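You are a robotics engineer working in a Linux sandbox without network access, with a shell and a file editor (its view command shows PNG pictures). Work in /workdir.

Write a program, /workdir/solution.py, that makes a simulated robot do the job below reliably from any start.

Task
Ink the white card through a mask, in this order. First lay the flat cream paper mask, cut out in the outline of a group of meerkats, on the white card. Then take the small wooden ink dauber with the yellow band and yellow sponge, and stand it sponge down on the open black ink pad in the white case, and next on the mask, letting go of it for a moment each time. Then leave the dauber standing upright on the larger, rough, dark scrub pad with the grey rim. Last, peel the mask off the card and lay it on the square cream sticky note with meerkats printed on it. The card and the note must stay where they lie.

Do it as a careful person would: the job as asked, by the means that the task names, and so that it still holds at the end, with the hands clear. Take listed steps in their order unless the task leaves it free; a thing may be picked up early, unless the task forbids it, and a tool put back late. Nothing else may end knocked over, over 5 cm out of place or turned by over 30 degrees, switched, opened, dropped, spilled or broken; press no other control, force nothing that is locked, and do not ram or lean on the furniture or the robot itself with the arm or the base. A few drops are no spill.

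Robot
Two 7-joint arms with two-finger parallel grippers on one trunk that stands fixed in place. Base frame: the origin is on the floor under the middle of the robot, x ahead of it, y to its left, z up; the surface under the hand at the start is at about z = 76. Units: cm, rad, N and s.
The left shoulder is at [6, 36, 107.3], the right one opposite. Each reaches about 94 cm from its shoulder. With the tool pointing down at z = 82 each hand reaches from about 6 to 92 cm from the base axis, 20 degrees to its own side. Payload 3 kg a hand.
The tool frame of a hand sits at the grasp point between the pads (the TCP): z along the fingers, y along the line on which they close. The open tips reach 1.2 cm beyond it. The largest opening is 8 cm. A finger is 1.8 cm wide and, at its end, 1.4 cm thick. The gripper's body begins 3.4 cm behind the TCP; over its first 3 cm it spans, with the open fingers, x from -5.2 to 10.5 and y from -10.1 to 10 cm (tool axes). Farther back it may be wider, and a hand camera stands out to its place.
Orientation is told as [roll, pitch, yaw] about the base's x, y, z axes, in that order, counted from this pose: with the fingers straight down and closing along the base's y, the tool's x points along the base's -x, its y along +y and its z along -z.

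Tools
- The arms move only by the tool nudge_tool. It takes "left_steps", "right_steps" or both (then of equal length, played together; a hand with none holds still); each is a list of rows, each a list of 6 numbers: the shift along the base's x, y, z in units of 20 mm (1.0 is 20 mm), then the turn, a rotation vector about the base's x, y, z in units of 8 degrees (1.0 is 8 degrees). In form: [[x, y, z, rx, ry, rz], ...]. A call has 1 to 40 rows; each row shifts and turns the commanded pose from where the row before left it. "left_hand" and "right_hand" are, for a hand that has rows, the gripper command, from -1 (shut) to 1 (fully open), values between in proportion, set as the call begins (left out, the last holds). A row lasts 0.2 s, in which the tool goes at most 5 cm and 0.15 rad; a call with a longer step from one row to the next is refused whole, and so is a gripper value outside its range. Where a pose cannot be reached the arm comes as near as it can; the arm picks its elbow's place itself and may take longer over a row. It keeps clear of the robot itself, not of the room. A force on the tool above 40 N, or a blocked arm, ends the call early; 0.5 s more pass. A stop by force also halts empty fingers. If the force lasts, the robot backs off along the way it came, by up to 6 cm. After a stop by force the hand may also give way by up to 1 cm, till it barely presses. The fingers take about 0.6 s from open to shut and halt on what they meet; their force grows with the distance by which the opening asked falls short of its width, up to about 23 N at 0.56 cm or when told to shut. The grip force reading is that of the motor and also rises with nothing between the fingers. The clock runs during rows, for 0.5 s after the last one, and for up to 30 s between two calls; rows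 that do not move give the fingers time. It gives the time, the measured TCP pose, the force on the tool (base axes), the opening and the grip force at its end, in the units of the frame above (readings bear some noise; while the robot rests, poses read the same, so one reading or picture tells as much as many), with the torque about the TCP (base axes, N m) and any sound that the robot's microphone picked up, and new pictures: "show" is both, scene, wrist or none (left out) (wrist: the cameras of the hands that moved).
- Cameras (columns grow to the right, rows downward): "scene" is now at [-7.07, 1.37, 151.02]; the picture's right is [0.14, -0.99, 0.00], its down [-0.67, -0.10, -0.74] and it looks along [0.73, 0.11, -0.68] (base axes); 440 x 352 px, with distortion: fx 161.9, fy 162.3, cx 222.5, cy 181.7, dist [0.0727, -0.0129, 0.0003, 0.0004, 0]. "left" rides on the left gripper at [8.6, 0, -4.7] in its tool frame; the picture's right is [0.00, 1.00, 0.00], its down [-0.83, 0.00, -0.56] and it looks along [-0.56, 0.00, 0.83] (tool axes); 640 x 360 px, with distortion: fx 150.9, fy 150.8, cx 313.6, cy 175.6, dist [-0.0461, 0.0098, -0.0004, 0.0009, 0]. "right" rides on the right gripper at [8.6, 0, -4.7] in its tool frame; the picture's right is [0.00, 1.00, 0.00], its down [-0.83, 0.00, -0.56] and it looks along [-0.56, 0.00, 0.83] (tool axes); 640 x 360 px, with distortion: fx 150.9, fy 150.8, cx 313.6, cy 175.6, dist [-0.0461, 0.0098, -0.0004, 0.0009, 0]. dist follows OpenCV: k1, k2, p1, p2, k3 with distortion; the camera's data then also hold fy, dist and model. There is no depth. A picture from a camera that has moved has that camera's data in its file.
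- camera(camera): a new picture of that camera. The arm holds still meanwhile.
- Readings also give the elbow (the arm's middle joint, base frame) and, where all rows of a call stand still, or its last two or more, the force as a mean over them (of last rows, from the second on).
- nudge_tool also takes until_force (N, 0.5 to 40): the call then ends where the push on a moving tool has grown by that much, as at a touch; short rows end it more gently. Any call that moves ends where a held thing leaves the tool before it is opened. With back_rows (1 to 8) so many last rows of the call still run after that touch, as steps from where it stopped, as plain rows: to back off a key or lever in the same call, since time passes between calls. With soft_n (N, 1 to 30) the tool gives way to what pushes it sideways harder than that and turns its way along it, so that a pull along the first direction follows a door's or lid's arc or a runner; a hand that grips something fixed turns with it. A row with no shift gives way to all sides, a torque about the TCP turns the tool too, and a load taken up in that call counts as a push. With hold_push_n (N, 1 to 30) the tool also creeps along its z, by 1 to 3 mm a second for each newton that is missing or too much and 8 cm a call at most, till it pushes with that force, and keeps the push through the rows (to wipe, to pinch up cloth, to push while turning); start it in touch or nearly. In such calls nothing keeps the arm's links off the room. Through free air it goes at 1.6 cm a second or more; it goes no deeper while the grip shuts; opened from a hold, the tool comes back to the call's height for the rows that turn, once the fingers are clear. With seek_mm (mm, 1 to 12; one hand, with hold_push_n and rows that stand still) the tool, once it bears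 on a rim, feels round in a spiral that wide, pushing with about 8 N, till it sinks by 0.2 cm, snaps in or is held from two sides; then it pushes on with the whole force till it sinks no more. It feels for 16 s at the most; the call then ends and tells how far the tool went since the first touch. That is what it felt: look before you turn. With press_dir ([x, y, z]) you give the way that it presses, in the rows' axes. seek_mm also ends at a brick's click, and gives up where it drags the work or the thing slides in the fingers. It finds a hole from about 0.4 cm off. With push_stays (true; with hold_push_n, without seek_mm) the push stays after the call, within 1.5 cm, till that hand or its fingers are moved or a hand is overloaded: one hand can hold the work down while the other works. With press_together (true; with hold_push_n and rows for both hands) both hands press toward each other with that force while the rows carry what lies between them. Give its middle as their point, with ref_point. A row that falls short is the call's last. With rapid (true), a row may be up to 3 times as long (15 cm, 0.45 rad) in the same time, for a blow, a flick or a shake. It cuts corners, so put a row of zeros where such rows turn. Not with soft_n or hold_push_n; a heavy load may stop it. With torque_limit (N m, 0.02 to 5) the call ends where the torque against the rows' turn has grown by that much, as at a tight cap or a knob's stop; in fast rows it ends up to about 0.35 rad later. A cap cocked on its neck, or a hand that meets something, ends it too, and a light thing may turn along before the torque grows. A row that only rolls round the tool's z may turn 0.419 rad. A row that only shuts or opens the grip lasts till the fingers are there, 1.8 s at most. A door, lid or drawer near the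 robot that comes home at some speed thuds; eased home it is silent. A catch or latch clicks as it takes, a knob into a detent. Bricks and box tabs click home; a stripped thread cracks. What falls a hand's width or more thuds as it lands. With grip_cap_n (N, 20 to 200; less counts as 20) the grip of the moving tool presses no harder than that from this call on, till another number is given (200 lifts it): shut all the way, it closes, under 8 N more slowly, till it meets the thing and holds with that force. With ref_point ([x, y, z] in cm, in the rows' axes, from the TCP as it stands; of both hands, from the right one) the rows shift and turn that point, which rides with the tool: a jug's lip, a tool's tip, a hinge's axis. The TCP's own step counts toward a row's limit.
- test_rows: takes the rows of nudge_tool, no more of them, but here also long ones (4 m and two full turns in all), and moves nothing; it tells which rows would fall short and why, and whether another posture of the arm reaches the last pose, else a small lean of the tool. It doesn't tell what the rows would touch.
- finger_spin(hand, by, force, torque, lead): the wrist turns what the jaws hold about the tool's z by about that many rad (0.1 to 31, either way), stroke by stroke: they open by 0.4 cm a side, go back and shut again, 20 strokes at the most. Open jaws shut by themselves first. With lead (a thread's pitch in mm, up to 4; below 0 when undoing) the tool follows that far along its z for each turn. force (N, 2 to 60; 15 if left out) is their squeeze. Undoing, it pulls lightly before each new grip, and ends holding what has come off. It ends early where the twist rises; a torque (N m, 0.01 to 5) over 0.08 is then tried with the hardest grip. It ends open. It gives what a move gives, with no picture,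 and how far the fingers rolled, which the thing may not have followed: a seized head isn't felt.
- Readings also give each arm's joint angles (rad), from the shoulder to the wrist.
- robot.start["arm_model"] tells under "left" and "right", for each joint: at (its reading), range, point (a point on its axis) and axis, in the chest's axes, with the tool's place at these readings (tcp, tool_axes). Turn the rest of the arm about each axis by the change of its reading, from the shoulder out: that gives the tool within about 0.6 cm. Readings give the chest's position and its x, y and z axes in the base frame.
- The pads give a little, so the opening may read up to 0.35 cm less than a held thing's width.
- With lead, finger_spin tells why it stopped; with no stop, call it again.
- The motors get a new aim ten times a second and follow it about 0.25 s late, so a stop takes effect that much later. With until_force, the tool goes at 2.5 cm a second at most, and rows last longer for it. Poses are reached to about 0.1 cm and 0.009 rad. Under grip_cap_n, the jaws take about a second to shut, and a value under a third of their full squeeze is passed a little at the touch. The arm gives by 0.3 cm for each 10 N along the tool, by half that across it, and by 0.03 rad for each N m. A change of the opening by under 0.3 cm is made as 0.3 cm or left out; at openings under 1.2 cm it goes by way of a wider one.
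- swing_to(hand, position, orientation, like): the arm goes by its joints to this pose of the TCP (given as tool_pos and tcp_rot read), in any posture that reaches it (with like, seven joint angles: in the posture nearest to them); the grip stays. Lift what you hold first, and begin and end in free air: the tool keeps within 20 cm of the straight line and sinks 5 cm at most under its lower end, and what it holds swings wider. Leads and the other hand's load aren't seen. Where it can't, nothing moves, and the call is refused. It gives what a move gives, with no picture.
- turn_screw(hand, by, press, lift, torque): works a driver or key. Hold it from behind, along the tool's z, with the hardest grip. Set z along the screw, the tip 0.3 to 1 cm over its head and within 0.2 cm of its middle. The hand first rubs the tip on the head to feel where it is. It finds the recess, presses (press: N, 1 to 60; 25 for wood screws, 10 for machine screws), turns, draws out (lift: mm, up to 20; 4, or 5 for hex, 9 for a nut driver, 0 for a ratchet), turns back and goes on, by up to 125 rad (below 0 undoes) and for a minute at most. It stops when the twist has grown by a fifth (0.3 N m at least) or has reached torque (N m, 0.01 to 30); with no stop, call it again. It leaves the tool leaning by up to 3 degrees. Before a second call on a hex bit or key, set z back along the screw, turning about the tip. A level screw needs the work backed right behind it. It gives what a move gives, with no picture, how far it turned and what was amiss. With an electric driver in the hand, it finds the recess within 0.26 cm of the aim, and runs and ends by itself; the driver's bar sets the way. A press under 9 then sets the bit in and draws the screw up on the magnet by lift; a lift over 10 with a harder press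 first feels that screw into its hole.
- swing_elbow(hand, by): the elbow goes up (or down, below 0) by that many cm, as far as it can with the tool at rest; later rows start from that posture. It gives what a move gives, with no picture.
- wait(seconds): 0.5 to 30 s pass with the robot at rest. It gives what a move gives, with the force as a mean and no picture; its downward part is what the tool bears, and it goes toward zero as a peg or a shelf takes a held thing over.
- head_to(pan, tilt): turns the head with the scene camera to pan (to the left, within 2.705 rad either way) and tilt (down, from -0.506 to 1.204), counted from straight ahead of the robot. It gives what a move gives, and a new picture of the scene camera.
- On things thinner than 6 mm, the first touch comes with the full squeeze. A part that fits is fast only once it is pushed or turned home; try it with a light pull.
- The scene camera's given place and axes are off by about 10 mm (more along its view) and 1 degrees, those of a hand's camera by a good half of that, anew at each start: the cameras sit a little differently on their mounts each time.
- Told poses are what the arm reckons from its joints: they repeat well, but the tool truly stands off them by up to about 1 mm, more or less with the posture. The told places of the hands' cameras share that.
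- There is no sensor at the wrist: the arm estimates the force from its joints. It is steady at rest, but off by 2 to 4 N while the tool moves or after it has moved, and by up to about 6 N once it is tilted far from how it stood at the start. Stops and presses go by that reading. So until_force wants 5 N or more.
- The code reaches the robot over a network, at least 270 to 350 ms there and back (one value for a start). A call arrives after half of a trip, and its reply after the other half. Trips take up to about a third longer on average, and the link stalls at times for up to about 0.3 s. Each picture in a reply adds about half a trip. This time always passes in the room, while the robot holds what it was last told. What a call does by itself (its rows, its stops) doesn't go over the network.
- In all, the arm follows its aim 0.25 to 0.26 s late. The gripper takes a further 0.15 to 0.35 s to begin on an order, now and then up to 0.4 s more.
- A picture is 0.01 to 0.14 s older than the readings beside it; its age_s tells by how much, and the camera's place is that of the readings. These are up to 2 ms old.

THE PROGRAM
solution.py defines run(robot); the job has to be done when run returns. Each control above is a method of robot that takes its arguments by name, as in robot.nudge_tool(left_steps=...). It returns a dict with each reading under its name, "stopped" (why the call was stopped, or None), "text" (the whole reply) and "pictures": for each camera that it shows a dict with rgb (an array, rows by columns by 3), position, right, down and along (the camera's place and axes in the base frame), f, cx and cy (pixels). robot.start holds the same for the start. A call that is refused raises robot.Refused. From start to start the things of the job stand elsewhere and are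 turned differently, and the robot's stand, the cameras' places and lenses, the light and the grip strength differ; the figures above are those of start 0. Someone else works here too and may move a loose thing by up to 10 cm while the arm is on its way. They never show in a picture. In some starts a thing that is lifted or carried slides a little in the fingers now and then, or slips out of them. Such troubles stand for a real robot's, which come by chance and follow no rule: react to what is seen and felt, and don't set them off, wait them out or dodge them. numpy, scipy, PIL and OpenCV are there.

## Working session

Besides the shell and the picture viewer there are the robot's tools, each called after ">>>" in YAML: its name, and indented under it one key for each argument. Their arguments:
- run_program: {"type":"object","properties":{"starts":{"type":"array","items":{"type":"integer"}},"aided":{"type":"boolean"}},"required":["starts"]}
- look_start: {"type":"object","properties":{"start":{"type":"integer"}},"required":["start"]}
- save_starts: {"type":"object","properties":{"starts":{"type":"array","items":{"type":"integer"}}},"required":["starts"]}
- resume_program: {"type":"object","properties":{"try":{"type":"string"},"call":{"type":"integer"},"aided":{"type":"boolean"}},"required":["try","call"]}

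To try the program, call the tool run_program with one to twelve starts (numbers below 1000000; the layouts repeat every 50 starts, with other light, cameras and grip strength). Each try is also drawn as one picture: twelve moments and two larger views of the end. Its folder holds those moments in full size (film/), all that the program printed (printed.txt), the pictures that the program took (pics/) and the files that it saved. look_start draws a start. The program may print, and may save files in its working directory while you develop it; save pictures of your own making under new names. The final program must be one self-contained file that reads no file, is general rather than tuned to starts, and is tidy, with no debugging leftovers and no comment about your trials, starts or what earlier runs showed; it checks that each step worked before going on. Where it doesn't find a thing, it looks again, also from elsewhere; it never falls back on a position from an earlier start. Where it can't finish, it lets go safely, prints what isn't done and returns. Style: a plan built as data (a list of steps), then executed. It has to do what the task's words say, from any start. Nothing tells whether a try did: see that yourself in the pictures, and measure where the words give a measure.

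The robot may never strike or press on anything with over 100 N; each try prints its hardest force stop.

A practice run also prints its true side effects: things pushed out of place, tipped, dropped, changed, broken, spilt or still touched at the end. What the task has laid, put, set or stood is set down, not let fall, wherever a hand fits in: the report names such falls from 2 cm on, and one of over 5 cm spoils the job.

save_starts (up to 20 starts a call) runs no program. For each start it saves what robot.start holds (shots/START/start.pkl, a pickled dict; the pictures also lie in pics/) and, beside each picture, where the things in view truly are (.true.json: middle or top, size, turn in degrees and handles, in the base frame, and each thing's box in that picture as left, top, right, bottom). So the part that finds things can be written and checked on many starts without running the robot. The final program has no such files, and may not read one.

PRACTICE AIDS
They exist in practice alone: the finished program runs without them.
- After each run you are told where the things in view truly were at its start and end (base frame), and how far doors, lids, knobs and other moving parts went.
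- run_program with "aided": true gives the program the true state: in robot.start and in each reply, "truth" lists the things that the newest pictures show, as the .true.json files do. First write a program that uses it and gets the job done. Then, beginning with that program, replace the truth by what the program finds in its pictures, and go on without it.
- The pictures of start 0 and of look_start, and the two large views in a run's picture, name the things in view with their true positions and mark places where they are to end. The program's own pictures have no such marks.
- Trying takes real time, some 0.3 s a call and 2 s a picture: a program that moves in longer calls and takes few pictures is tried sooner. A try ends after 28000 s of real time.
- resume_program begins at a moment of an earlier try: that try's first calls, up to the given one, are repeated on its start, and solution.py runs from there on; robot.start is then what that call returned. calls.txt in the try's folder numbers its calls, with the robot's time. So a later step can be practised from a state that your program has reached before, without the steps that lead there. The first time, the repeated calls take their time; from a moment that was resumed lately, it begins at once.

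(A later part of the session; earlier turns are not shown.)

View /workdir/runs/103_start131/film.png

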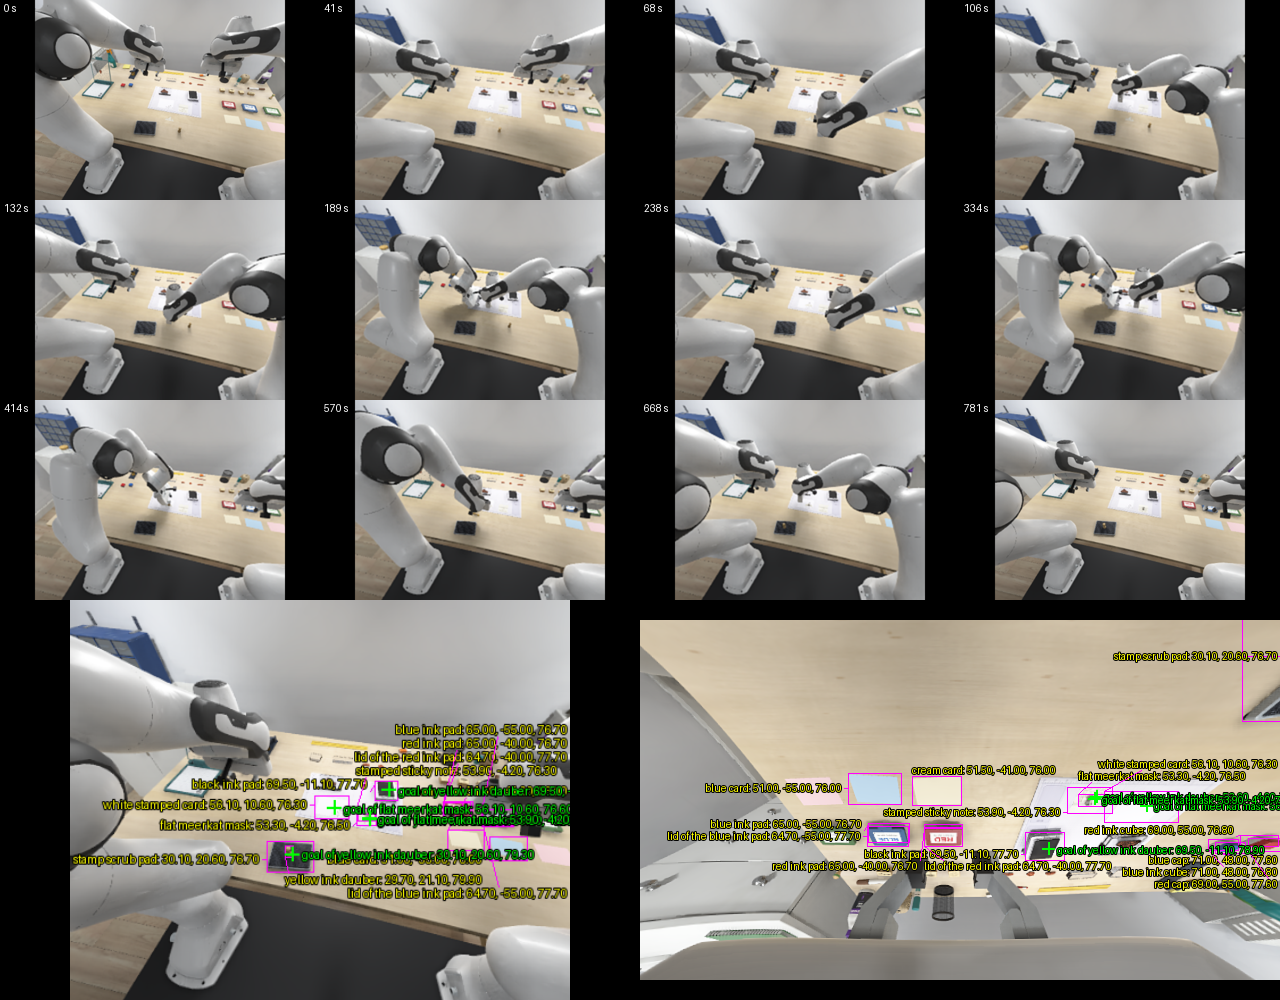

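>>> run_program:
  starts: [136,137,138,139,150,151,152,153,154,155,156,157]
  aided: true

```text
start 136: the program ran to its end; ended at 515 s after 257 calls; force stops 0; side effects: none; picture: runs/104_start136/film.png
truly, at the start (base frame, cm): flat meerkat mask middle [41.4, -5.0, 76.0], its own corners [[40.0, -1.6, 76.0], [40.0, -8.4, 76.0], [43.9, -6.2, 76.0], [44.1, -5.1, 76.0]], 100% lying open; white stamped card middle [55.9, 0.5, 76.3], its own corners [[50.8, 6.9, 76.3], [50.8, -5.8, 76.3], [61.0, -5.8, 76.3], [61.0, 6.9, 76.3]], 100% lying open; yellow ink dauber middle [37.5, -43.8, 78.5], turned -133.0 degrees; black ink pad middle [69.3, -21.2, 77.7], turned -84.0 degrees; stamp scrub pad middle [42.1, 32.6, 76.7], turned 53.0 degrees; stamped sticky note middle [53.8, -14.3, 76.5], its own corners [[50.0, -10.5, 76.3], [50.0, -18.1, 76.3], [57.6, -18.1, 76.8], [57.5, -10.5, 76.8]], 100% lying open; meerkat stamp middle [69.1, 4.4, 78.3], turned -87.0 degrees; large acrylic block middle [69.8, 3.9, 77.1], turned -86.0 degrees; ink pad lid middle [69.3, -21.2, 76.7], turned -84.0 degrees; lid of the red ink pad middle [64.7, -50.0, 77.7], turned to -0.0 degrees (shut 0.0, open 170.0); red ink pad middle [65.0, -50.0, 76.7], turned -90.0 degrees; grid paper pad middle [61.7, -7.1, 76.1], turned -90.0 degrees; cream card middle [51.5, -51.0, 76.0], its own corners [[47.5, -46.0, 76.0], [48.1, -56.4, 76.0], [55.5, -56.1, 76.0], [54.9, -45.6, 76.0]], 100% lying open; wooden sun stamp middle [82.5, -47.0, 77.2], turned -86.0 degrees; blue cap middle [71.0, 38.0, 77.6], turned -90.0 degrees; small acrylic block middle [87.0, 15.0, 76.8], turned -95.0 degrees
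truly, at the end (base frame, cm): flat meerkat mask middle [53.2, -14.4, 76.5], its own corners [[51.9, -11.0, 76.3], [52.0, -17.8, 76.3], [54.5, -15.6, 77.5], [54.6, -14.5, 77.5]], 100% lying open; white stamped card middle [56.1, 0.5, 76.3], its own corners [[51.0, 6.8, 76.3], [51.1, -5.9, 76.3], [61.2, -5.8, 76.3], [61.2, 6.9, 76.3]], 100% lying open; yellow ink dauber middle [42.1, 32.8, 79.9], turned -135.0 degrees; black ink pad middle [69.4, -21.2, 77.7], turned -84.0 degrees; stamp scrub pad middle [42.1, 32.6, 76.7], turned 53.0 degrees; stamped sticky note middle [53.8, -14.3, 76.3], its own corners [[50.0, -10.5, 76.3], [50.1, -18.1, 76.3], [57.6, -18.1, 76.3], [57.6, -10.5, 76.3]], 100% lying open; cream card middle [51.5, -51.0, 76.0], its own corners [[47.5, -46.0, 76.0], [48.1, -56.4, 76.0], [55.5, -56.1, 76.0], [54.9, -45.6, 76.0]], 100% lying open; lid of the red ink pad middle [64.7, -50.0, 77.7], turned to -0.0 degrees (shut 0.0, open 170.0); red ink pad middle [65.0, -50.0, 76.7], turned -90.0 degrees; red cap middle [69.0, 45.0, 77.6], turned -90.0 degrees; red ink cube middle [69.0, 45.0, 76.8], turned -90.0 degrees; blue cap middle [71.0, 38.0, 77.6], turned -90.0 degrees; blue ink cube middle [71.0, 38.0, 76.8], turned -90.0 degrees; blue card middle [51.0, -65.0, 76.0], its own corners [[47.7, -59.5, 76.0], [46.9, -70.0, 76.0], [54.3, -70.5, 76.0], [55.0, -60.0, 76.0]], 100% lying open; ink pad lid middle [69.3, -21.2, 76.7], turned -84.0 degrees; stamping press middle [60.5, 65.0, 77.3], turned -90.0 degrees
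truly, parts that move: lid of the red ink pad turns from 0 (shut) to 170 (open) degrees: -0 at the start, -0 to -0 on the way, -0 at the end; lid of the blue ink pad turns from 0 (shut) to 170 (open) degrees: -0 at the start, -0 to -0 on the way, -0 at the end

start 137: the program ran to its end; ended at 561 s after 268 calls; force stops 0; side effects: none; picture: runs/104_start137/film.png
truly, at the start (base frame, cm): flat meerkat mask middle [41.4, 5.0, 76.0], its own corners [[40.0, 8.4, 76.0], [40.0, 1.6, 76.0], [43.9, 3.8, 76.0], [44.1, 4.9, 76.0]], 100% lying open; white stamped card middle [55.9, 10.5, 76.3], its own corners [[50.8, 16.9, 76.3], [50.8, 4.2, 76.3], [61.0, 4.2, 76.3], [61.0, 16.9, 76.3]], 100% lying open; yellow ink dauber middle [23.5, -17.4, 78.5], turned -165.0 degrees; black ink pad middle [69.3, -11.2, 77.7], turned -84.0 degrees; stamp scrub pad middle [44.4, 37.8, 76.7], turned -165.0 degrees; stamped sticky note middle [53.8, -4.3, 76.5], its own corners [[50.0, -0.5, 76.3], [50.0, -8.1, 76.3], [57.6, -8.1, 76.8], [57.5, -0.5, 76.8]], 100% lying open; meerkat stamp middle [69.1, 14.4, 78.3], turned -87.0 degrees; large acrylic block middle [69.8, 13.9, 77.1], turned -86.0 degrees; lid of the red ink pad middle [64.7, -40.0, 77.7], turned to -0.0 degrees (shut 0.0, open 170.0); grid paper pad middle [61.7, 2.9, 76.1], turned -90.0 degrees; red ink pad middle [65.0, -40.0, 76.7], turned -90.0 degrees; ink pad lid middle [69.3, -11.2, 76.7], turned -84.0 degrees; cream card middle [51.5, -41.0, 76.0], its own corners [[47.5, -36.0, 76.0], [48.1, -46.4, 76.0], [55.5, -46.1, 76.0], [54.9, -35.6, 76.0]], 100% lying open; blue cap middle [71.0, 48.0, 77.6], turned -90.0 degrees; blue ink cube middle [71.0, 48.0, 76.8], turned -90.0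 degrees; wooden sun stamp middle [82.5, -37.0, 77.2], turned -86.0 degrees
truly, at the end (base frame, cm): flat meerkat mask middle [53.5, -4.4, 76.5], its own corners [[52.1, -1.1, 76.3], [52.2, -7.8, 76.3], [54.6, -5.5, 77.5], [54.6, -4.4, 77.4]], 100% lying open; white stamped card middle [56.1, 10.6, 76.3], its own corners [[51.0, 16.9, 76.3], [51.0, 4.2, 76.3], [61.2, 4.2, 76.3], [61.2, 16.9, 76.3]], 100% lying open; yellow ink dauber middle [44.4, 37.7, 79.9], turned 63.0 degrees; black ink pad middle [69.3, -11.2, 77.7], turned -84.0 degrees; stamp scrub pad middle [44.4, 37.8, 76.7], turned -165.0 degrees; stamped sticky note middle [53.8, -4.3, 76.3], its own corners [[50.0, -0.5, 76.3], [50.1, -8.1, 76.3], [57.6, -8.1, 76.3], [57.6, -0.5, 76.3]], 100% lying open; cream card middle [51.5, -41.0, 76.0], its own corners [[47.5, -36.0, 76.0], [48.1, -46.4, 76.0], [55.5, -46.1, 76.0], [54.9, -35.6, 76.0]], 100% lying open; blue card middle [51.0, -55.0, 76.0], its own corners [[47.7, -49.5, 76.0], [46.9, -60.0, 76.0], [54.3, -60.5, 76.0], [55.0, -50.0, 76.0]], 100% lying open; lid of the red ink pad middle [64.7, -40.0, 77.7], turned to -0.0 degrees (shut 0.0, open 170.0); red ink pad middle [65.0, -40.0, 76.7], turned -90.0 degrees; lid of the blue ink pad middle [64.7, -55.0, 77.7], turned to -0.0 degrees (shut 0.0, open 170.0); blue ink pad middle [65.0, -55.0, 76.7], turned -90.0 degrees; blue cap middle [71.0, 48.0, 77.6], turned -90.0 degrees; blue ink cube middle [71.0, 48.0, 76.8], turned -90.0 degrees; red cap middle [69.0, 55.0, 77.6], turned -90.0 degrees; red ink cube middle [69.0, 55.0, 76.8], turned -90.0 degrees
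truly, parts that move: lid of the red ink pad turns from 0 (shut) to 170 (open) degrees: -0 at the start, -0 to -0 on the way, -0 at the end; lid of the blue ink pad turns from 0 (shut) to 170 (open) degrees: -0 at the start, -0 to -0 on the way, -0 at the end

start 138: the program ran to its end; ended at 528 s after 260 calls; force stops 0; side effects: none; picture: runs/104_start138/film.png
truly, at the start (base frame, cm): flat meerkat mask middle [41.4, -5.0, 76.0], its own corners [[40.0, -1.6, 76.0], [40.0, -8.4, 76.0], [43.9, -6.2, 76.0], [44.1, -5.1, 76.0]], 100% lying open; white stamped card middle [55.9, 0.6, 76.3], its own corners [[50.8, 6.9, 76.3], [50.8, -5.8, 76.3], [61.0, -5.8, 76.3], [61.0, 6.9, 76.3]], 100% lying open; yellow ink dauber middle [38.1, -44.3, 78.5], turned 93.0 degrees; black ink pad middle [69.3, -21.2, 77.7], turned -84.0 degrees; stamp scrub pad middle [31.5, 13.2, 76.7], turned -21.0 degrees; stamped sticky note middle [53.8, -14.3, 76.5], its own corners [[50.0, -10.5, 76.3], [50.0, -18.1, 76.3], [57.6, -18.0, 76.8], [57.5, -10.4, 76.8]], 100% lying open; meerkat stamp middle [69.1, 4.4, 78.3], turned -87.0 degrees; large acrylic block middle [69.8, 3.9, 77.1], turned -86.0 degrees; cream card middle [51.5, -51.0, 76.0], its own corners [[47.5, -46.0, 76.0], [48.1, -56.4, 76.0], [55.5, -56.0, 76.0], [54.9, -45.6, 76.0]], 100% lying open; lid of the red ink pad middle [64.7, -50.0, 77.7], turned to -0.0 degrees (shut 0.0, open 170.0); red ink pad middle [65.0, -50.0, 76.7], turned -90.0 degrees; blue cap middle [71.0, 38.0, 77.6], turned -90.0 degrees; grid paper pad middle [61.7, -7.1, 76.1], turned -90.0 degrees; small acrylic block middle [87.0, 15.0, 76.8], turned -95.0 degrees; blue ink cube middle [71.0, 38.0, 76.8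], turned -90.0 degrees; blue card middle [51.0, -65.0, 76.0], its own corners [[47.7, -59.5, 76.0], [46.9, -70.0, 76.0], [54.3, -70.5, 76.0], [55.1, -60.0, 76.0]], 100% lying open
truly, at the end (base frame, cm): flat meerkat mask middle [53.5, -14.4, 76.5], its own corners [[52.0, -11.0, 76.3], [52.4, -17.8, 76.3], [54.6, -15.4, 77.5], [54.6, -14.3, 77.5]], 100% lying open; white stamped card middle [56.1, 0.6, 76.3], its own corners [[51.0, 6.9, 76.3], [51.0, -5.8, 76.3], [61.2, -5.8, 76.3], [61.2, 6.9, 76.3]], 100% lying open; yellow ink dauber middle [31.6, 13.3, 79.9], turned 94.0 degrees; black ink pad middle [69.4, -21.1, 77.7], turned -84.0 degrees; stamp scrub pad middle [31.5, 13.2, 76.7], turned -21.0 degrees; stamped sticky note middle [53.8, -14.3, 76.3], its own corners [[50.0, -10.5, 76.3], [50.1, -18.1, 76.3], [57.6, -18.1, 76.3], [57.6, -10.5, 76.3]], 100% lying open; cream card middle [51.5, -51.0, 76.0], its own corners [[47.5, -46.0, 76.0], [48.1, -56.4, 76.0], [55.5, -56.0, 76.0], [54.9, -45.6, 76.0]], 100% lying open; disc magnet middle [51.3, 58.6, 77.4], turned -90.0 degrees; disc magnet middle [54.0, 58.6, 77.4], turned -90.0 degrees; lid of the red ink pad middle [64.7, -50.0, 77.7], turned to -0.0 degrees (shut 0.0, open 170.0); red ink pad middle [65.0, -50.0, 76.7], turned -90.0 degrees; red cap middle [69.0, 45.0, 77.6], turned -90.0 degrees; red ink cube middle [69.0, 45.0, 76.8], turned -90.0 degrees; blue cap middle [71.0, 38.0, 77.6], turned -90.0 degrees; blue ink cube middle [71.0, 38.0, 76.8], turned -90.0 degrees; blue card middle [51.0, -65.0, 76.0], its own corners [[47.7, -59.5, 76.0], [46.9, -70.0, 76.0], [54.3, -70.5, 76.0], [55.1, -60.0, 76.0]], 100% lying open
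truly, parts that move: lid of the red ink pad turns from 0 (shut) to 170 (open) degrees: -0 at the start, -0 to -0 on the way, -0 at the end; lid of the blue ink pad turns from 0 (shut) to 170 (open) degrees: -0 at the start, -0 to -0 on the way, -0 at the end

start 139: the program ran to its end; ended at 551 s after 278 calls; force stops 0; side effects: none; picture: runs/104_start139/film.png
truly, at the start (base frame, cm): flat meerkat mask middle [41.4, 0.0, 76.0], its own corners [[40.0, 3.4, 76.0], [40.0, -3.4, 76.0], [43.9, -1.2, 76.0], [44.1, -0.1, 76.0]], 100% lying open; white stamped card middle [55.9, 5.6, 76.3], its own corners [[50.8, 11.9, 76.3], [50.8, -0.8, 76.3], [61.0, -0.8, 76.3], [61.0, 11.9, 76.3]], 100% lying open; yellow ink dauber middle [29.7, -5.1, 78.5], turned 16.0 degrees; black ink pad middle [69.3, -16.2, 77.7], turned -84.0 degrees; stamp scrub pad middle [39.5, 12.8, 76.7], turned -97.0 degrees; stamped sticky note middle [53.8, -9.3, 76.5], its own corners [[50.0, -5.5, 76.3], [50.0, -13.1, 76.3], [57.6, -13.0, 76.8], [57.5, -5.4, 76.8]], 100% lying open; blue cap middle [71.0, 43.0, 77.6], turned -90.0 degrees; blue ink cube middle [71.0, 43.0, 76.8], turned -90.0 degrees; meerkat stamp middle [69.1, 9.4, 78.3], turned -87.0 degrees; large acrylic block middle [69.8, 8.9, 77.1], turned -86.0 degrees; red cap middle [69.0, 50.0, 77.6], turned -90.0 degrees; red ink cube middle [69.0, 50.0, 76.8], turned -90.0 degrees; small acrylic block middle [87.0, 20.0, 76.8], turned -95.0 degrees; ink pad lid middle [69.3, -16.2, 76.7], turned -84.0 degrees; grid paper pad middle [61.7, -2.1, 76.1], turned -90.0 degrees; lever of the embossing press middle [89.8, 47.0, 80.3], turned to -16.0 degrees (shut -16.0, open 0.0)
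truly, at the end (base frame, cm): flat meerkat mask middle [53.3, -9.3, 76.5], its own corners [[51.8, -5.9, 76.3], [52.1, -12.7, 76.3], [54.6, -10.4, 77.3], [54.5, -9.3, 77.3]], 100% lying open; white stamped card middle [56.0, 5.7, 76.3], its own corners [[50.9, 12.0, 76.3], [50.9, -0.7, 76.3], [61.1, -0.7, 76.3], [61.1, 12.0, 76.3]], 100% lying open; yellow ink dauber middle [39.6, 12.9, 79.9], turned 7.0 degrees; black ink pad middle [69.3, -16.1, 77.7], turned -84.0 degrees; stamp scrub pad middle [39.5, 12.8, 76.7], turned -97.0 degrees; stamped sticky note middle [53.8, -9.3, 76.3], its own corners [[50.0, -5.5, 76.3], [50.1, -13.1, 76.3], [57.6, -13.0, 76.3], [57.6, -5.4, 76.3]], 100% lying open; cream card middle [51.5, -46.0, 76.0], its own corners [[47.5, -41.0, 76.0], [48.1, -51.4, 76.0], [55.5, -51.0, 76.0], [54.9, -40.6, 76.0]], 100% lying open; lid of the red ink pad middle [64.7, -45.0, 77.7], turned to -0.0 degrees (shut 0.0, open 170.0); red ink pad middle [65.0, -45.0, 76.7], turned -90.0 degrees; blue card middle [51.0, -60.0, 76.0], its own corners [[47.7, -54.5, 76.0], [46.9, -65.0, 76.0], [54.3, -65.5, 76.0], [55.1, -55.0, 76.0]], 100% lying open; blue cap middle [71.0, 43.0, 77.6], turned -90.0 degrees; red cap middle [69.0, 50.0, 77.6], turned -90.0 degrees; blue ink cube middle [71.0, 43.0, 76.8], turned -90.0 degrees; red ink cube middle [69.0, 50.0, 76.8], turned -90.0 degrees; lid of the blue ink pad middle [64.7, -60.0, 77.7], turned to -0.0 degrees (shut 0.0, open 170.0); blue ink pad middle [65.0, -60.0, 76.7], turned -90.0 degrees
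truly, parts that move: lever of the embossing press turns from -16 (shut) to 0 (open) degrees: -16 at the start, -16 to -16 on the way, -16 at the end; lid of the red ink pad turns from 0 (shut) to 170 (open) degrees: -0 at the start, -0 to -0 on the way, -0 at the end; lid of the blue ink pad turns from 0 (shut) to 170 (open) degrees: -0 at the start, -0 to -0 on the way, -0 at the end

start 150: the program ran to its end; ended at 518 s after 262 calls; force stops 0; side effects: none; picture: runs/104_start150/film.png
truly, at the start (base frame, cm): flat meerkat mask middle [51.4, -10.0, 76.0], its own corners [[50.0, -6.6, 76.0], [50.0, -13.4, 76.0], [53.9, -11.2, 76.0], [54.1, -10.1, 76.0]], 100% lying open; white stamped card middle [65.9, -4.4, 76.3], its own corners [[60.8, 1.9, 76.3], [60.8, -10.8, 76.3], [71.0, -10.8, 76.3], [71.0, 1.9, 76.3]], 100% lying open; yellow ink dauber middle [63.8, -45.7, 78.5], turned -142.0 degrees; black ink pad middle [79.3, -26.2, 77.7], turned -84.0 degrees; stamp scrub pad middle [36.5, 32.1, 76.7], turned 49.0 degrees; stamped sticky note middle [63.8, -19.3, 76.5], its own corners [[60.0, -15.5, 76.3], [60.0, -23.1, 76.3], [67.6, -23.0, 76.8], [67.5, -15.4, 76.8]], 100% lying open; meerkat stamp middle [79.1, -0.6, 78.3], turned -87.0 degrees; cream card middle [61.5, -56.0, 76.0], its own corners [[57.5, -51.0, 76.0], [58.1, -61.4, 76.0], [65.5, -61.0, 76.0], [64.9, -50.6, 76.0]], 100% lying open; large acrylic block middle [79.8, -1.1, 77.1], turned -86.0 degrees; blue cap middle [81.0, 33.0, 77.6], turned -90.0 degrees; blue ink cube middle [81.0, 33.0, 76.8], turned -90.0 degrees; red cap middle [79.0, 40.0, 77.6], turned -90.0 degrees; grid paper pad middle [71.7, -12.1, 76.1], turned -90.0 degrees; red ink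 cube middle [79.0, 40.0, 76.8], turned -90.0 degrees; ink pad lid middle [79.3, -26.2, 76.7], turned -84.0 degrees; lid of the red ink pad middle [74.7, -55.0, 77.7], turned to -0.0 degrees (shut 0.0, open 170.0)
truly, at the end (base frame, cm): flat meerkat mask middle [63.0, -19.5, 76.5], its own corners [[61.5, -16.2, 76.3], [61.9, -22.9, 76.3], [64.5, -20.5, 77.4], [64.5, -19.4, 77.4]], 100% lying open; white stamped card middle [66.0, -4.5, 76.3], its own corners [[60.9, 1.8, 76.3], [60.9, -10.9, 76.3], [71.1, -10.8, 76.3], [71.0, 1.9, 76.3]], 100% lying open; yellow ink dauber middle [36.6, 32.3, 79.9], turned -135.0 degrees; black ink pad middle [79.4, -26.2, 77.7], turned -84.0 degrees; stamp scrub pad middle [36.5, 32.1, 76.7], turned 49.0 degrees; stamped sticky note middle [63.8, -19.3, 76.5], its own corners [[60.0, -15.5, 76.3], [60.1, -23.1, 76.3], [67.6, -23.1, 76.8], [67.5, -15.5, 76.8]], 100% lying open; disc magnet middle [61.3, 53.6, 77.4], turned -90.0 degrees; disc magnet middle [64.0, 53.6, 77.4], turned -90.0 degrees; cream card middle [61.5, -56.0, 76.0], its own corners [[57.5, -51.0, 76.0], [58.1, -61.4, 76.0], [65.5, -61.0, 76.0], [64.9, -50.6, 76.0]], 100% lying open; lid of the red ink pad middle [74.7, -55.0, 77.7], turned to -0.0 degrees (shut 0.0, open 170.0); stamping press middle [70.5, 60.0, 77.3], turned -90.0 degrees; red cap middle [79.0, 40.0, 77.6], turned -90.0 degrees; red ink pad middle [75.0, -55.0, 76.7], turned -90.0 degrees; red ink cube middle [79.0, 40.0, 76.8], turned -90.0 degrees; blue card middle [61.0, -70.0, 76.0], its own corners [[57.7, -64.5, 76.0], [56.9, -75.0, 76.0], [64.3, -75.5, 76.0], [65.1, -65.0, 76.0]], 100% lying open
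truly, parts that move: lid of the red ink pad turns from 0 (shut) to 170 (open) degrees: -0 at the start, -0 to -0 on the way, -0 at the end; lid of the blue ink pad turns from 0 (shut) to 170 (open) degrees: -0 at the start, -0 to -0 on the way, -0 at the end

start 151: the program ran to its end; ended at 514 s after 252 calls; force stops 0; side effects: none; picture: runs/104_start151/film.png
truly, at the start (base frame, cm): flat meerkat mask middle [46.4, 5.0, 76.0], its own corners [[45.0, 8.4, 76.0], [45.0, 1.6, 76.0], [48.9, 3.8, 76.0], [49.1, 4.9, 76.0]], 100% lying open; white stamped card middle [60.9, 10.5, 76.3], its own corners [[55.8, 16.9, 76.3], [55.8, 4.2, 76.3], [66.0, 4.2, 76.3], [66.0, 16.9, 76.3]], 100% lying open; yellow ink dauber middle [41.3, -25.2, 78.5], turned 128.0 degrees; black ink pad middle [74.3, -11.2, 77.7], turned -84.0 degrees; stamp scrub pad middle [50.7, 33.7, 76.7], turned 175.0 degrees; stamped sticky note middle [58.8, -4.3, 76.5], its own corners [[55.0, -0.5, 76.3], [55.0, -8.1, 76.3], [62.6, -8.1, 76.8], [62.5, -0.5, 76.8]], 100% lying open; cream card middle [56.5, -41.0, 76.0], its own corners [[52.5, -36.0, 76.0], [53.1, -46.4, 76.0], [60.5, -46.1, 76.0], [59.9, -35.6, 76.0]], 100% lying open; meerkat stamp middle [74.1, 14.4, 78.3], turned -87.0 degrees; ink pad lid middle [74.3, -11.2, 76.7], turned -84.0 degrees; grid paper pad middle [66.7, 2.9, 76.1], turned -90.0 degrees; large acrylic block middle [74.8, 13.9, 77.1], turned -86.0 degrees; lid of the red ink pad middle [69.7, -40.0, 77.7], turned to -0.0 degrees (shut 0.0, open 170.0); red ink pad middle [70.0, -40.0, 76.7], turned -90.0 degrees
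truly, at the end (base frame, cm): flat meerkat mask middle [58.5, -4.4, 76.5], its own corners [[57.1, -1.1, 76.3], [57.3, -7.8, 76.3], [59.6, -5.5, 77.5], [59.5, -4.4, 77.4]], 100% lying open; white stamped card middle [61.2, 10.6, 76.3], its own corners [[55.9, 16.7, 76.3], [56.4, 4.0, 76.3], [66.5, 4.4, 76.3], [66.1, 17.1, 76.3]], 100% lying open; yellow ink dauber middle [50.8, 33.8, 79.9], turned 132.0 degrees; black ink pad middle [74.4, -11.2, 77.7], turned -84.0 degrees; stamp scrub pad middle [50.7, 33.7, 76.7], turned 175.0 degrees; stamped sticky note middle [58.9, -4.3, 76.3], its own corners [[55.1, -0.5, 76.3], [55.1, -8.1, 76.3], [62.7, -8.1, 76.3], [62.6, -0.5, 76.3]], 100% lying open; cream card middle [56.5, -41.0, 76.0], its own corners [[52.5, -36.0, 76.0], [53.1, -46.4, 76.0], [60.5, -46.1, 76.0], [59.9, -35.6, 76.0]], 100% lying open; blue card middle [56.0, -55.0, 76.0], its own corners [[52.7, -49.5, 76.0], [51.9, -60.0, 76.0], [59.3, -60.5, 76.0], [60.0, -50.0, 76.0]], 100% lying open; lid of the red ink pad middle [69.7, -40.0, 77.7], turned to -0.0 degrees (shut 0.0, open 170.0); red ink pad middle [70.0, -40.0, 76.7], turned -90.0 degrees; lid of the blue ink pad middle [69.7, -55.0, 77.7], turned to -0.0 degrees (shut 0.0, open 170.0); blue ink pad middle [70.0, -55.0, 76.7], turned -90.0 degrees; blue cap middle [76.0, 48.0, 77.6], turned -90.0 degrees; pink card middle [56.5, -69.5, 76.0], its own corners [[52.6, -64.4, 76.0], [53.0, -74.9, 76.0], [60.4, -74.6, 76.0], [60.0, -64.1, 76.0]], 100% lying open; blue ink cube middle [76.0, 48.0, 76.8], turned -90.0 degrees; red cap middle [74.0, 55.0, 77.6], turned -90.0 degrees
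truly, parts that move: lid of the red ink pad turns from 0 (shut) to 170 (open) degrees: -0 at the start, -0 to -0 on the way, -0 at the end; lid of the blue ink pad turns from 0 (shut) to 170 (open) degrees: -0 at the start, -0 to -0 on the way, -0 at the end

start 152: the program ran to its end; ended at 607 s after 292 calls; force stops 0; side effects: none; picture: runs/104_start152/film.png
truly, at the start (base frame, cm): flat meerkat mask middle [56.4, -5.0, 76.0], its own corners [[55.0, -1.6, 76.0], [55.0, -8.4, 76.0], [58.9, -6.2, 76.0], [59.1, -5.1, 76.0]], 100% lying open; white stamped card middle [70.9, 0.5, 76.3], its own corners [[65.8, 6.9, 76.3], [65.8, -5.8, 76.3], [76.0, -5.8, 76.3], [76.0, 6.9, 76.3]], 100% lying open; yellow ink dauber middle [59.1, -16.9, 78.5], turned -63.0 degrees; black ink pad middle [84.3, -21.2, 77.7], turned -84.0 degrees; stamp scrub pad middle [44.5, 29.2, 76.7], turned 24.0 degrees; stamped sticky note middle [68.8, -14.3, 76.5], its own corners [[65.0, -10.5, 76.3], [65.0, -18.1, 76.3], [72.6, -18.1, 76.8], [72.5, -10.5, 76.8]], 100% lying open; grid paper pad middle [76.7, -7.1, 76.1], turned -90.0 degrees; ink pad lid middle [84.3, -21.2, 76.7], turned -84.0 degrees; cream card middle [66.5, -51.0, 76.0], its own corners [[62.5, -46.0, 76.0], [63.1, -56.4, 76.0], [70.5, -56.1, 76.0], [69.9, -45.6, 76.0]], 100% lying open
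truly, at the end (base frame, cm): flat meerkat mask middle [68.1, -14.4, 76.5], its own corners [[66.4, -11.1, 76.3], [67.2, -17.8, 76.3], [69.6, -15.4, 77.3], [69.5, -14.3, 77.4]], 100% lying open; white stamped card middle [71.3, 0.5, 76.3], its own corners [[66.2, 6.9, 76.3], [66.2, -5.8, 76.3], [76.3, -5.8, 76.3], [76.4, 6.9, 76.3]], 100% lying open; yellow ink dauber middle [44.6, 29.2, 79.9], turned -63.0 degrees; black ink pad middle [84.4, -21.1, 77.7], turned -84.0 degrees; stamp scrub pad middle [44.5, 29.2, 76.7], turned 24.0 degrees; stamped sticky note middle [68.8, -14.3, 76.3], its own corners [[65.0, -10.5, 76.3], [65.1, -18.1, 76.3], [72.6, -18.0, 76.3], [72.6, -10.4, 76.3]], 100% lying open; cream card middle [66.5, -51.0, 76.0], its own corners [[62.5, -46.0, 76.0], [63.1, -56.4, 76.0], [70.5, -56.1, 76.0], [69.9, -45.6, 76.0]], 100% lying open; disc magnet middle [66.3, 58.6, 77.4], turned -90.0 degrees; disc magnet middle [69.0, 58.6, 77.4], turned -90.0 degrees; blue card middle [66.0, -65.0, 76.0], its own corners [[62.7, -59.5, 76.0], [61.9, -70.0, 76.0], [69.3, -70.5, 76.0], [70.0, -60.0, 76.0]], 100% lying open
truly, parts that move: lid of the red ink pad turns from 0 (shut) to 170 (open) degrees: -0 at the start, -0 to -0 on the way, -0 at the end

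start 153: the program ran to its end; ended at 609 s after 309 calls; force stops 0; side effects: none; picture: runs/104_start153/film.png
truly, at the start (base frame, cm): flat meerkat mask middle [41.4, 0.0, 76.0], its own corners [[40.0, 3.4, 76.0], [40.0, -3.4, 76.0], [43.9, -1.2, 76.0], [44.1, -0.1, 76.0]], 100% lying open; white stamped card middle [55.9, 5.5, 76.3], its own corners [[50.8, 11.9, 76.3], [50.8, -0.8, 76.3], [61.0, -0.8, 76.3], [61.0, 11.9, 76.3]], 100% lying open; yellow ink dauber middle [34.3, -23.3, 78.5], turned 70.0 degrees; black ink pad middle [69.3, -16.2, 77.7], turned -84.0 degrees; stamp scrub pad middle [30.8, 41.6, 76.7], turned 180.0 degrees; stamped sticky note middle [53.8, -9.3, 76.5], its own corners [[50.0, -5.5, 76.3], [50.0, -13.1, 76.3], [57.6, -13.1, 76.8], [57.5, -5.5, 76.8]], 100% lying open; meerkat stamp middle [69.1, 9.4, 78.3], turned -87.0 degrees; large acrylic block middle [69.8, 8.9, 77.1], turned -86.0 degrees; ink pad lid middle [69.3, -16.2, 76.7], turned -84.0 degrees; grid paper pad middle [61.7, -2.1, 76.1], turned -90.0 degrees; lid of the red ink pad middle [64.7, -45.0, 77.7], turned to -0.0 degrees (shut 0.0, open 170.0); red ink pad middle [65.0, -45.0, 76.7], turned -90.0 degrees; cream card middle [51.5, -46.0, 76.0], its own corners [[47.5, -41.0, 76.0], [48.1, -51.4, 76.0], [55.5, -51.1, 76.0], [54.9, -40.6, 76.0]], 100% lying open; wooden sun stamp middle [82.5, -42.0, 77.2], turned -86.0 degrees; blue cap middle [71.0, 43.0, 77.6], turned -90.0 degrees; birthday cling stamp middle [87.5, -23.0, 76.2], turned -88.0 degrees
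truly, at the end (base frame, cm): flat meerkat mask middle [53.6, -9.3, 76.5], its own corners [[52.1, -6.0, 76.3], [52.5, -12.8, 76.3], [54.7, -10.3, 77.3], [54.7, -9.3, 77.5]], 100% lying open; white stamped card middle [56.0, 5.6, 76.3], its own corners [[50.9, 11.9, 76.3], [50.9, -0.8, 76.3], [61.1, -0.8, 76.3], [61.1, 11.9, 76.3]], 100% lying open; yellow ink dauber middle [30.8, 41.9, 79.9], turned -12.0 degrees; black ink pad middle [69.4, -16.1, 77.7], turned -84.0 degrees; stamp scrub pad middle [30.8, 41.6, 76.7], turned 180.0 degrees; stamped sticky note middle [53.8, -9.3, 76.3], its own corners [[50.0, -5.5, 76.3], [50.1, -13.1, 76.3], [57.6, -13.1, 76.3], [57.6, -5.5, 76.3]], 100% lying open; cream card middle [51.5, -46.0, 76.0], its own corners [[47.5, -41.0, 76.0], [48.1, -51.4, 76.0], [55.5, -51.1, 76.0], [54.9, -40.6, 76.0]], 100% lying open; lid of the red ink pad middle [64.7, -45.0, 77.7], turned to -0.0 degrees (shut 0.0, open 170.0); red ink pad middle [65.0, -45.0, 76.7], turned -90.0 degrees; blue card middle [51.0, -60.0, 76.0], its own corners [[47.7, -54.5, 76.0], [46.9, -65.0, 76.0], [54.3, -65.5, 76.0], [55.0, -55.0, 76.0]], 100% lying open; blue cap middle [71.0, 43.0, 77.6], turned -90.0 degrees; red cap middle [69.0, 50.0, 77.6], turned -90.0 degrees; blue ink cube middle [71.0, 43.0, 76.8], turned -90.0 degrees; red ink cube middle [69.0, 50.0, 76.8], turned -90.0 degrees; lid of the blue ink pad middle [64.7, -60.0, 77.7], turned to -0.0 degrees (shut 0.0, open 170.0); blue ink pad middle [65.0, -60.0, 76.7], turned -90.0 degrees
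truly, parts that move: lid of the red ink pad turns from 0 (shut) to 170 (open) degrees: -0 at the start, -0 to -0 on the way, -0 at the end; lid of the blue ink pad turns from 0 (shut) to 170 (open) degrees: -0 at the start, -0 to -0 on the way, -0 at the end

start 154: the program ran to its end; ended at 526 s after 265 calls; force stops 0; side effects: none; picture: runs/104_start154/film.png
truly, at the start (base frame, cm): flat meerkat mask middle [41.4, -5.0, 76.0], its own corners [[40.0, -1.6, 76.0], [40.0, -8.4, 76.0], [43.9, -6.2, 76.0], [44.1, -5.1, 76.0]], 100% lying open; white stamped card middle [55.9, 0.5, 76.3], its own corners [[50.8, 6.9, 76.3], [50.8, -5.8, 76.3], [61.0, -5.8, 76.3], [61.0, 6.9, 76.3]], 100% lying open; yellow ink dauber middle [39.5, -25.3, 78.5], turned 15.0 degrees; black ink pad middle [69.3, -21.2, 77.7], turned -84.0 degrees; stamp scrub pad middle [28.7, 15.5, 76.7], turned 157.0 degrees; stamped sticky note middle [53.8, -14.3, 76.5], its own corners [[50.0, -10.5, 76.3], [50.0, -18.1, 76.3], [57.6, -18.1, 76.8], [57.5, -10.5, 76.8]], 100% lying open; meerkat stamp middle [69.1, 4.4, 78.3], turned -87.0 degrees; ink pad lid middle [69.3, -21.2, 76.7], turned -84.0 degrees; large acrylic block middle [69.8, 3.9, 77.1], turned -86.0 degrees; grid paper pad middle [61.7, -7.1, 76.1], turned -90.0 degrees; cream card middle [51.5, -51.0, 76.0], its own corners [[47.5, -46.0, 76.0], [48.1, -56.4, 76.0], [55.5, -56.1, 76.0], [54.9, -45.6, 76.0]], 100% lying open; lid of the red ink pad middle [64.7, -50.0, 77.7], turned to -0.0 degrees (shut 0.0, open 170.0); red ink pad middle [65.0, -50.0, 76.7], turned -90.0 degrees; blue cap middle [71.0, 38.0, 77.6], turned -90.0 degrees; blue ink cube middle [71.0, 38.0, 76.8], turned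 -90.0 degrees
truly, at the end (base frame, cm): flat meerkat mask middle [53.0, -14.5, 76.5], its own corners [[51.4, -11.2, 76.3], [51.9, -18.0, 76.3], [54.6, -15.5, 77.4], [54.5, -14.4, 77.4]], 100% lying open; white stamped card middle [56.1, 0.5, 76.3], its own corners [[51.1, 6.8, 76.3], [51.1, -5.9, 76.3], [61.2, -5.9, 76.3], [61.2, 6.8, 76.3]], 100% lying open; yellow ink dauber middle [28.7, 15.7, 79.9], turned 9.0 degrees; black ink pad middle [69.4, -21.2, 77.7], turned -84.0 degrees; stamp scrub pad middle [28.7, 15.5, 76.7], turned 157.0 degrees; stamped sticky note middle [53.8, -14.3, 76.3], its own corners [[50.0, -10.5, 76.3], [50.1, -18.1, 76.3], [57.6, -18.1, 76.3], [57.6, -10.5, 76.3]], 100% lying open; cream card middle [51.5, -51.0, 76.0], its own corners [[47.5, -46.0, 76.0], [48.1, -56.4, 76.0], [55.5, -56.1, 76.0], [54.9, -45.6, 76.0]], 100% lying open; lid of the red ink pad middle [64.7, -50.0, 77.7], turned to -0.0 degrees (shut 0.0, open 170.0); red ink pad middle [65.0, -50.0, 76.7], turned -90.0 degrees; red cap middle [69.0, 45.0, 77.6], turned -90.0 degrees; red ink cube middle [69.0, 45.0, 76.8], turned -90.0 degrees; blue cap middle [71.0, 38.0, 77.6], turned -90.0 degrees; blue ink cube middle [71.0, 38.0, 76.8], turned -90.0 degrees; blue card middle [51.0, -65.0, 76.0], its own corners [[47.7, -59.5, 76.0], [46.9, -70.0, 76.0], [54.3, -70.5, 76.0], [55.0, -60.0, 76.0]], 100% lying open; ink pad lid middle [69.4, -21.2, 76.7], turned -84.0 degrees; stamping press middle [60.5, 65.0, 77.3], turned -90.0 degrees
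truly, parts that move: lid of the red ink pad turns from 0 (shut) to 170 (open) degrees: -0 at the start, -0 to -0 on the way, -0 at the end; lid of the blue ink pad turns from 0 (shut) to 170 (open) degrees: -0 at the start, -0 to -0 on the way, -0 at the end

start 155: the program ran to its end; ended at 534 s after 260 calls; force stops 0; side effects: none; picture: runs/104_start155/film.png
truly, at the start (base frame, cm): flat meerkat mask middle [46.4, -5.0, 76.0], its own corners [[45.0, -1.6, 76.0], [45.0, -8.4, 76.0], [48.9, -6.2, 76.0], [49.1, -5.1, 76.0]], 100% lying open; white stamped card middle [60.9, 0.5, 76.3], its own corners [[55.8, 6.9, 76.3], [55.8, -5.8, 76.3], [66.0, -5.8, 76.3], [66.0, 6.9, 76.3]], 100% lying open; yellow ink dauber middle [50.5, -23.4, 78.5], turned 106.0 degrees; black ink pad middle [74.3, -21.2, 77.7], turned -84.0 degrees; stamp scrub pad middle [59.7, 24.1, 76.7], turned -19.0 degrees; stamped sticky note middle [58.8, -14.3, 76.5], its own corners [[55.0, -10.5, 76.3], [55.0, -18.1, 76.3], [62.6, -18.1, 76.8], [62.5, -10.5, 76.8]], 100% lying open; meerkat stamp middle [74.1, 4.4, 78.3], turned -87.0 degrees; large acrylic block middle [74.8, 3.9, 77.1], turned -86.0 degrees; grid paper pad middle [66.7, -7.1, 76.1], turned -90.0 degrees; blue cap middle [76.0, 38.0, 77.6], turned -90.0 degrees; blue ink cube middle [76.0, 38.0, 76.8], turned -90.0 degrees; small acrylic block middle [92.0, 15.0, 76.8], turned -95.0 degrees; red cap middle [74.0, 45.0, 77.6], turned -90.0 degrees; cream card middle [56.5, -51.0, 76.0], its own corners [[52.5, -46.0, 76.0], [53.1, -56.4, 76.0], [60.5, -56.1, 76.0], [59.9, -45.6, 76.0]], 100% lying open; long acrylic block middle [93.0, 1.0, 76.8], turned -87.0 degrees; red ink cube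 middle [74.0, 45.0, 76.8], turned -90.0 degrees
truly, at the end (base frame, cm): flat meerkat mask middle [58.1, -14.4, 76.5], its own corners [[56.6, -11.1, 76.3], [56.9, -17.9, 76.3], [59.5, -15.5, 77.4], [59.5, -14.4, 77.4]], 100% lying open; white stamped card middle [61.1, 0.5, 76.3], its own corners [[56.0, 6.9, 76.3], [56.1, -5.8, 76.3], [66.3, -5.8, 76.3], [66.2, 6.9, 76.3]], 100% lying open; yellow ink dauber middle [68.4, 25.6, 79.9], turned 99.0 degrees; black ink pad middle [74.3, -21.2, 77.7], turned -84.0 degrees; stamp scrub pad middle [68.3, 25.4, 76.7], turned -17.0 degrees; stamped sticky note middle [58.8, -14.3, 76.5], its own corners [[55.0, -10.5, 76.3], [55.1, -18.1, 76.3], [62.6, -18.1, 76.8], [62.5, -10.5, 76.8]], 100% lying open; cream card middle [56.5, -51.0, 76.0], its own corners [[52.5, -46.0, 76.0], [53.1, -56.4, 76.0], [60.5, -56.1, 76.0], [59.9, -45.6, 76.0]], 100% lying open; lid of the red ink pad middle [69.7, -50.0, 77.7], turned to -0.0 degrees (shut 0.0, open 170.0); red ink pad middle [70.0, -50.0, 76.7], turned -90.0 degrees; blue card middle [56.0, -65.0, 76.0], its own corners [[52.7, -59.5, 76.0], [51.9, -70.0, 76.0], [59.3, -70.5, 76.0], [60.0, -60.0, 76.0]], 100% lying open; red cap middle [74.0, 45.0, 77.6], turned -90.0 degrees; red ink cube middle [74.0, 45.0, 76.8], turned -90.0 degrees; blue cap middle [76.0, 38.0, 77.6], turned -90.0 degrees; blue ink cube middle [76.0, 38.0, 76.8], turned -90.0 degrees; stamping press middle [65.5, 65.0, 77.3], turned -90.0 degrees; ink pad lid middle [74.3, -21.2, 76.7], turned -84.0 degrees
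truly, parts that move: lid of the red ink pad turns from 0 (shut) to 170 (open) degrees: -0 at the start, -0 to -0 on the way, -0 at the end; lid of the blue ink pad turns from 0 (shut) to 170 (open) degrees: -0 at the start, -0 to -0 on the way, -0 at the end; lever of the embossing press turns from -16 (shut) to 0 (open) degrees: -16 at the start, -16 to -16 on the way, -16 at the end

start 156: the program ran to its end; ended at 619 s after 312 calls; force stops 0; side effects: none; picture: runs/104_start156/film.png
truly, at the start (base frame, cm): flat meerkat mask middle [41.4, 0.0, 76.0], its own corners [[40.0, 3.4, 76.0], [40.0, -3.4, 76.0], [43.9, -1.2, 76.0], [44.1, -0.1, 76.0]], 100% lying open; white stamped card middle [55.9, 5.6, 76.3], its own corners [[50.8, 11.9, 76.3], [50.8, -0.8, 76.3], [61.0, -0.8, 76.3], [61.0, 11.9, 76.3]], 100% lying open; yellow ink dauber middle [33.5, 6.6, 78.5], turned -94.0 degrees; black ink pad middle [69.3, -16.2, 77.7], turned -84.0 degrees; stamp scrub pad middle [43.1, 42.2, 76.7], turned -157.0 degrees; stamped sticky note middle [53.8, -9.3, 76.5], its own corners [[50.0, -5.5, 76.3], [50.0, -13.1, 76.3], [57.6, -13.0, 76.8], [57.5, -5.4, 76.8]], 100% lying open; meerkat stamp middle [69.1, 9.4, 78.3], turned -87.0 degrees; ink pad lid middle [69.3, -16.2, 76.7], turned -84.0 degrees; large acrylic block middle [69.8, 8.9, 77.1], turned -86.0 degrees; grid paper pad middle [61.7, -2.1, 76.1], turned -90.0 degrees; blue cap middle [71.0, 43.0, 77.6], turned -90.0 degrees; blue ink cube middle [71.0, 43.0, 76.8], turned -90.0 degrees; cream card middle [51.5, -46.0, 76.0], its own corners [[47.5, -41.0, 76.0], [48.1, -51.4, 76.0], [55.5, -51.0, 76.0], [54.9, -40.6, 76.0]], 100% lying open; lid of the red ink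 pad middle [64.7, -45.0, 77.7], turned to -0.0 degrees (shut 0.0, open 170.0); red ink pad middle [65.0, -45.0, 76.7], turned -90.0 degrees; red cap middle [69.0, 50.0, 77.6], turned -90.0 degrees
truly, at the end (base frame, cm): flat meerkat mask middle [53.7, -9.1, 76.5], its own corners [[52.2, -5.8, 76.3], [52.6, -12.5, 76.3], [54.6, -10.2, 77.5], [54.6, -9.1, 77.5]], 100% lying open; white stamped card middle [56.1, 5.6, 76.3], its own corners [[51.0, 12.0, 76.3], [51.0, -0.7, 76.3], [61.1, -0.7, 76.3], [61.2, 12.0, 76.3]], 100% lying open; yellow ink dauber middle [43.1, 42.2, 79.9], turned -110.0 degrees; black ink pad middle [69.5, -16.1, 77.7], turned -84.0 degrees; stamp scrub pad middle [43.1, 42.2, 76.7], turned -157.0 degrees; stamped sticky note middle [53.8, -9.3, 76.3], its own corners [[50.0, -5.5, 76.3], [50.1, -13.1, 76.3], [57.6, -13.1, 76.3], [57.6, -5.5, 76.3]], 100% lying open; cream card middle [51.5, -46.0, 76.0], its own corners [[47.5, -41.0, 76.0], [48.1, -51.4, 76.0], [55.5, -51.0, 76.0], [54.9, -40.6, 76.0]], 100% lying open; lid of the red ink pad middle [64.7, -45.0, 77.7], turned to -0.0 degrees (shut 0.0, open 170.0); red ink pad middle [65.0, -45.0, 76.7], turned -90.0 degrees; blue card middle [51.0, -60.0, 76.0], its own corners [[47.7, -54.5, 76.0], [46.9, -65.0, 76.0], [54.3, -65.5, 76.0], [55.1, -55.0, 76.0]], 100% lying open; blue cap middle [71.0, 43.0, 77.6], turned -90.0 degrees; red cap middle [69.0, 50.0, 77.6], turned -90.0 degrees; blue ink cube middle [71.0, 43.0, 76.8], turned -90.0 degrees; red ink cube middle [69.0, 50.0, 76.8], turned -90.0 degrees; lid of the blue ink pad middle [64.7, -60.0, 77.7], turned to -0.0 degrees (shut 0.0, open 170.0); blue ink pad middle [65.0, -60.0, 76.7], turned -90.0 degrees
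truly, parts that move: lid of the red ink pad turns from 0 (shut) to 170 (open) degrees: -0 at the start, -0 to -0 on the way, -0 at the end; lid of the blue ink pad turns from 0 (shut) to 170 (open) degrees: -0 at the start, -0 to -0 on the way, -0 at the end

start 157: the program ran to its end; ended at 568 s after 284 calls; force stops 0; side effects: none; picture: runs/104_start157/film.png
truly, at the start (base frame, cm): flat meerkat mask middle [41.4, 0.0, 76.0], its own corners [[40.0, 3.4, 76.0], [40.0, -3.4, 76.0], [43.9, -1.2, 76.0], [44.1, -0.1, 76.0]], 100% lying open; white stamped card middle [55.9, 5.6, 76.3], its own corners [[50.8, 11.9, 76.3], [50.8, -0.8, 76.3], [61.0, -0.8, 76.3], [61.0, 11.9, 76.3]], 100% lying open; yellow ink dauber middle [37.2, -37.1, 78.5], turned -95.0 degrees; black ink pad middle [69.3, -16.2, 77.7], turned -84.0 degrees; stamp scrub pad middle [33.8, 34.6, 76.7], turned -136.0 degrees; stamped sticky note middle [53.8, -9.3, 76.5], its own corners [[50.0, -5.5, 76.3], [50.0, -13.1, 76.3], [57.6, -13.0, 76.8], [57.5, -5.4, 76.8]], 100% lying open; meerkat stamp middle [69.1, 9.4, 78.3], turned -87.0 degrees; large acrylic block middle [69.8, 8.9, 77.1], turned -86.0 degrees; grid paper pad middle [61.7, -2.1, 76.1], turned -90.0 degrees; ink pad lid middle [69.3, -16.2, 76.7], turned -84.0 degrees; cream card middle [51.5, -46.0, 76.0], its own corners [[47.5, -41.0, 76.0], [48.1, -51.4, 76.0], [55.5, -51.0, 76.0], [54.9, -40.6, 76.0]], 100% lying open; lid of the red ink pad middle [64.7, -45.0, 77.7], turned to -0.0 degrees (shut 0.0, open 170.0); red ink pad middle [65.0, -45.0, 76.7], turned -90.0 degrees; small acrylic block middle [87.0, 20.0, 76.8], turned -95.0 degrees; blue cap middle [71.0, 43.0, 77.6],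 turned -90.0 degrees; long acrylic block middle [88.0, 6.0, 76.8], turned -87.0 degrees
truly, at the end (base frame, cm): flat meerkat mask middle [53.3, -9.5, 76.5], its own corners [[51.6, -6.2, 76.3], [52.3, -13.0, 76.3], [54.5, -10.5, 77.3], [54.5, -9.4, 77.4]], 100% lying open; white stamped card middle [56.1, 5.5, 76.3], its own corners [[51.0, 11.8, 76.3], [51.1, -0.9, 76.3], [61.2, -0.8, 76.3], [61.2, 11.9, 76.3]], 100% lying open; yellow ink dauber middle [33.9, 34.6, 79.9], turned 168.0 degrees; black ink pad middle [69.3, -16.2, 77.7], turned -84.0 degrees; stamp scrub pad middle [33.8, 34.6, 76.7], turned -136.0 degrees; stamped sticky note middle [53.9, -9.3, 76.3], its own corners [[50.0, -5.5, 76.3], [50.1, -13.1, 76.3], [57.6, -13.1, 76.3], [57.6, -5.5, 76.3]], 100% lying open; cream card middle [51.5, -46.0, 76.0], its own corners [[47.5, -41.0, 76.0], [48.1, -51.4, 76.0], [55.5, -51.0, 76.0], [54.9, -40.6, 76.0]], 100% lying open; lid of the red ink pad middle [64.7, -45.0, 77.7], turned to -0.0 degrees (shut 0.0, open 170.0); red ink pad middle [65.0, -45.0, 76.7], turned -90.0 degrees; blue card middle [51.0, -60.0, 76.0], its own corners [[47.7, -54.5, 76.0], [46.9, -65.0, 76.0], [54.3, -65.5, 76.0], [55.1, -55.0, 76.0]], 100% lying open; blue cap middle [71.0, 43.0, 77.6], turned -90.0 degrees; red cap middle [69.0, 50.0, 77.6], turned -90.0 degrees; blue ink cube middle [71.0, 43.0, 76.8], turned -90.0 degrees; red ink cube middle [69.0, 50.0, 76.8], turned -90.0 degrees; lid of the blue ink pad middle [64.7, -60.0, 77.7], turned to -0.0 degrees (shut 0.0, open 170.0); blue ink pad middle [65.0, -60.0, 76.7], turned -90.0 degrees
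truly, parts that move: lid of the red ink pad turns from 0 (shut) to 170 (open) degrees: -0 at the start, -0 to -0 on the way, -0 at the end; lid of the blue ink pad turns from 0 (shut) to 170 (open) degrees: -0 at the start, -0 to -0 on the way, -0 at the end
```

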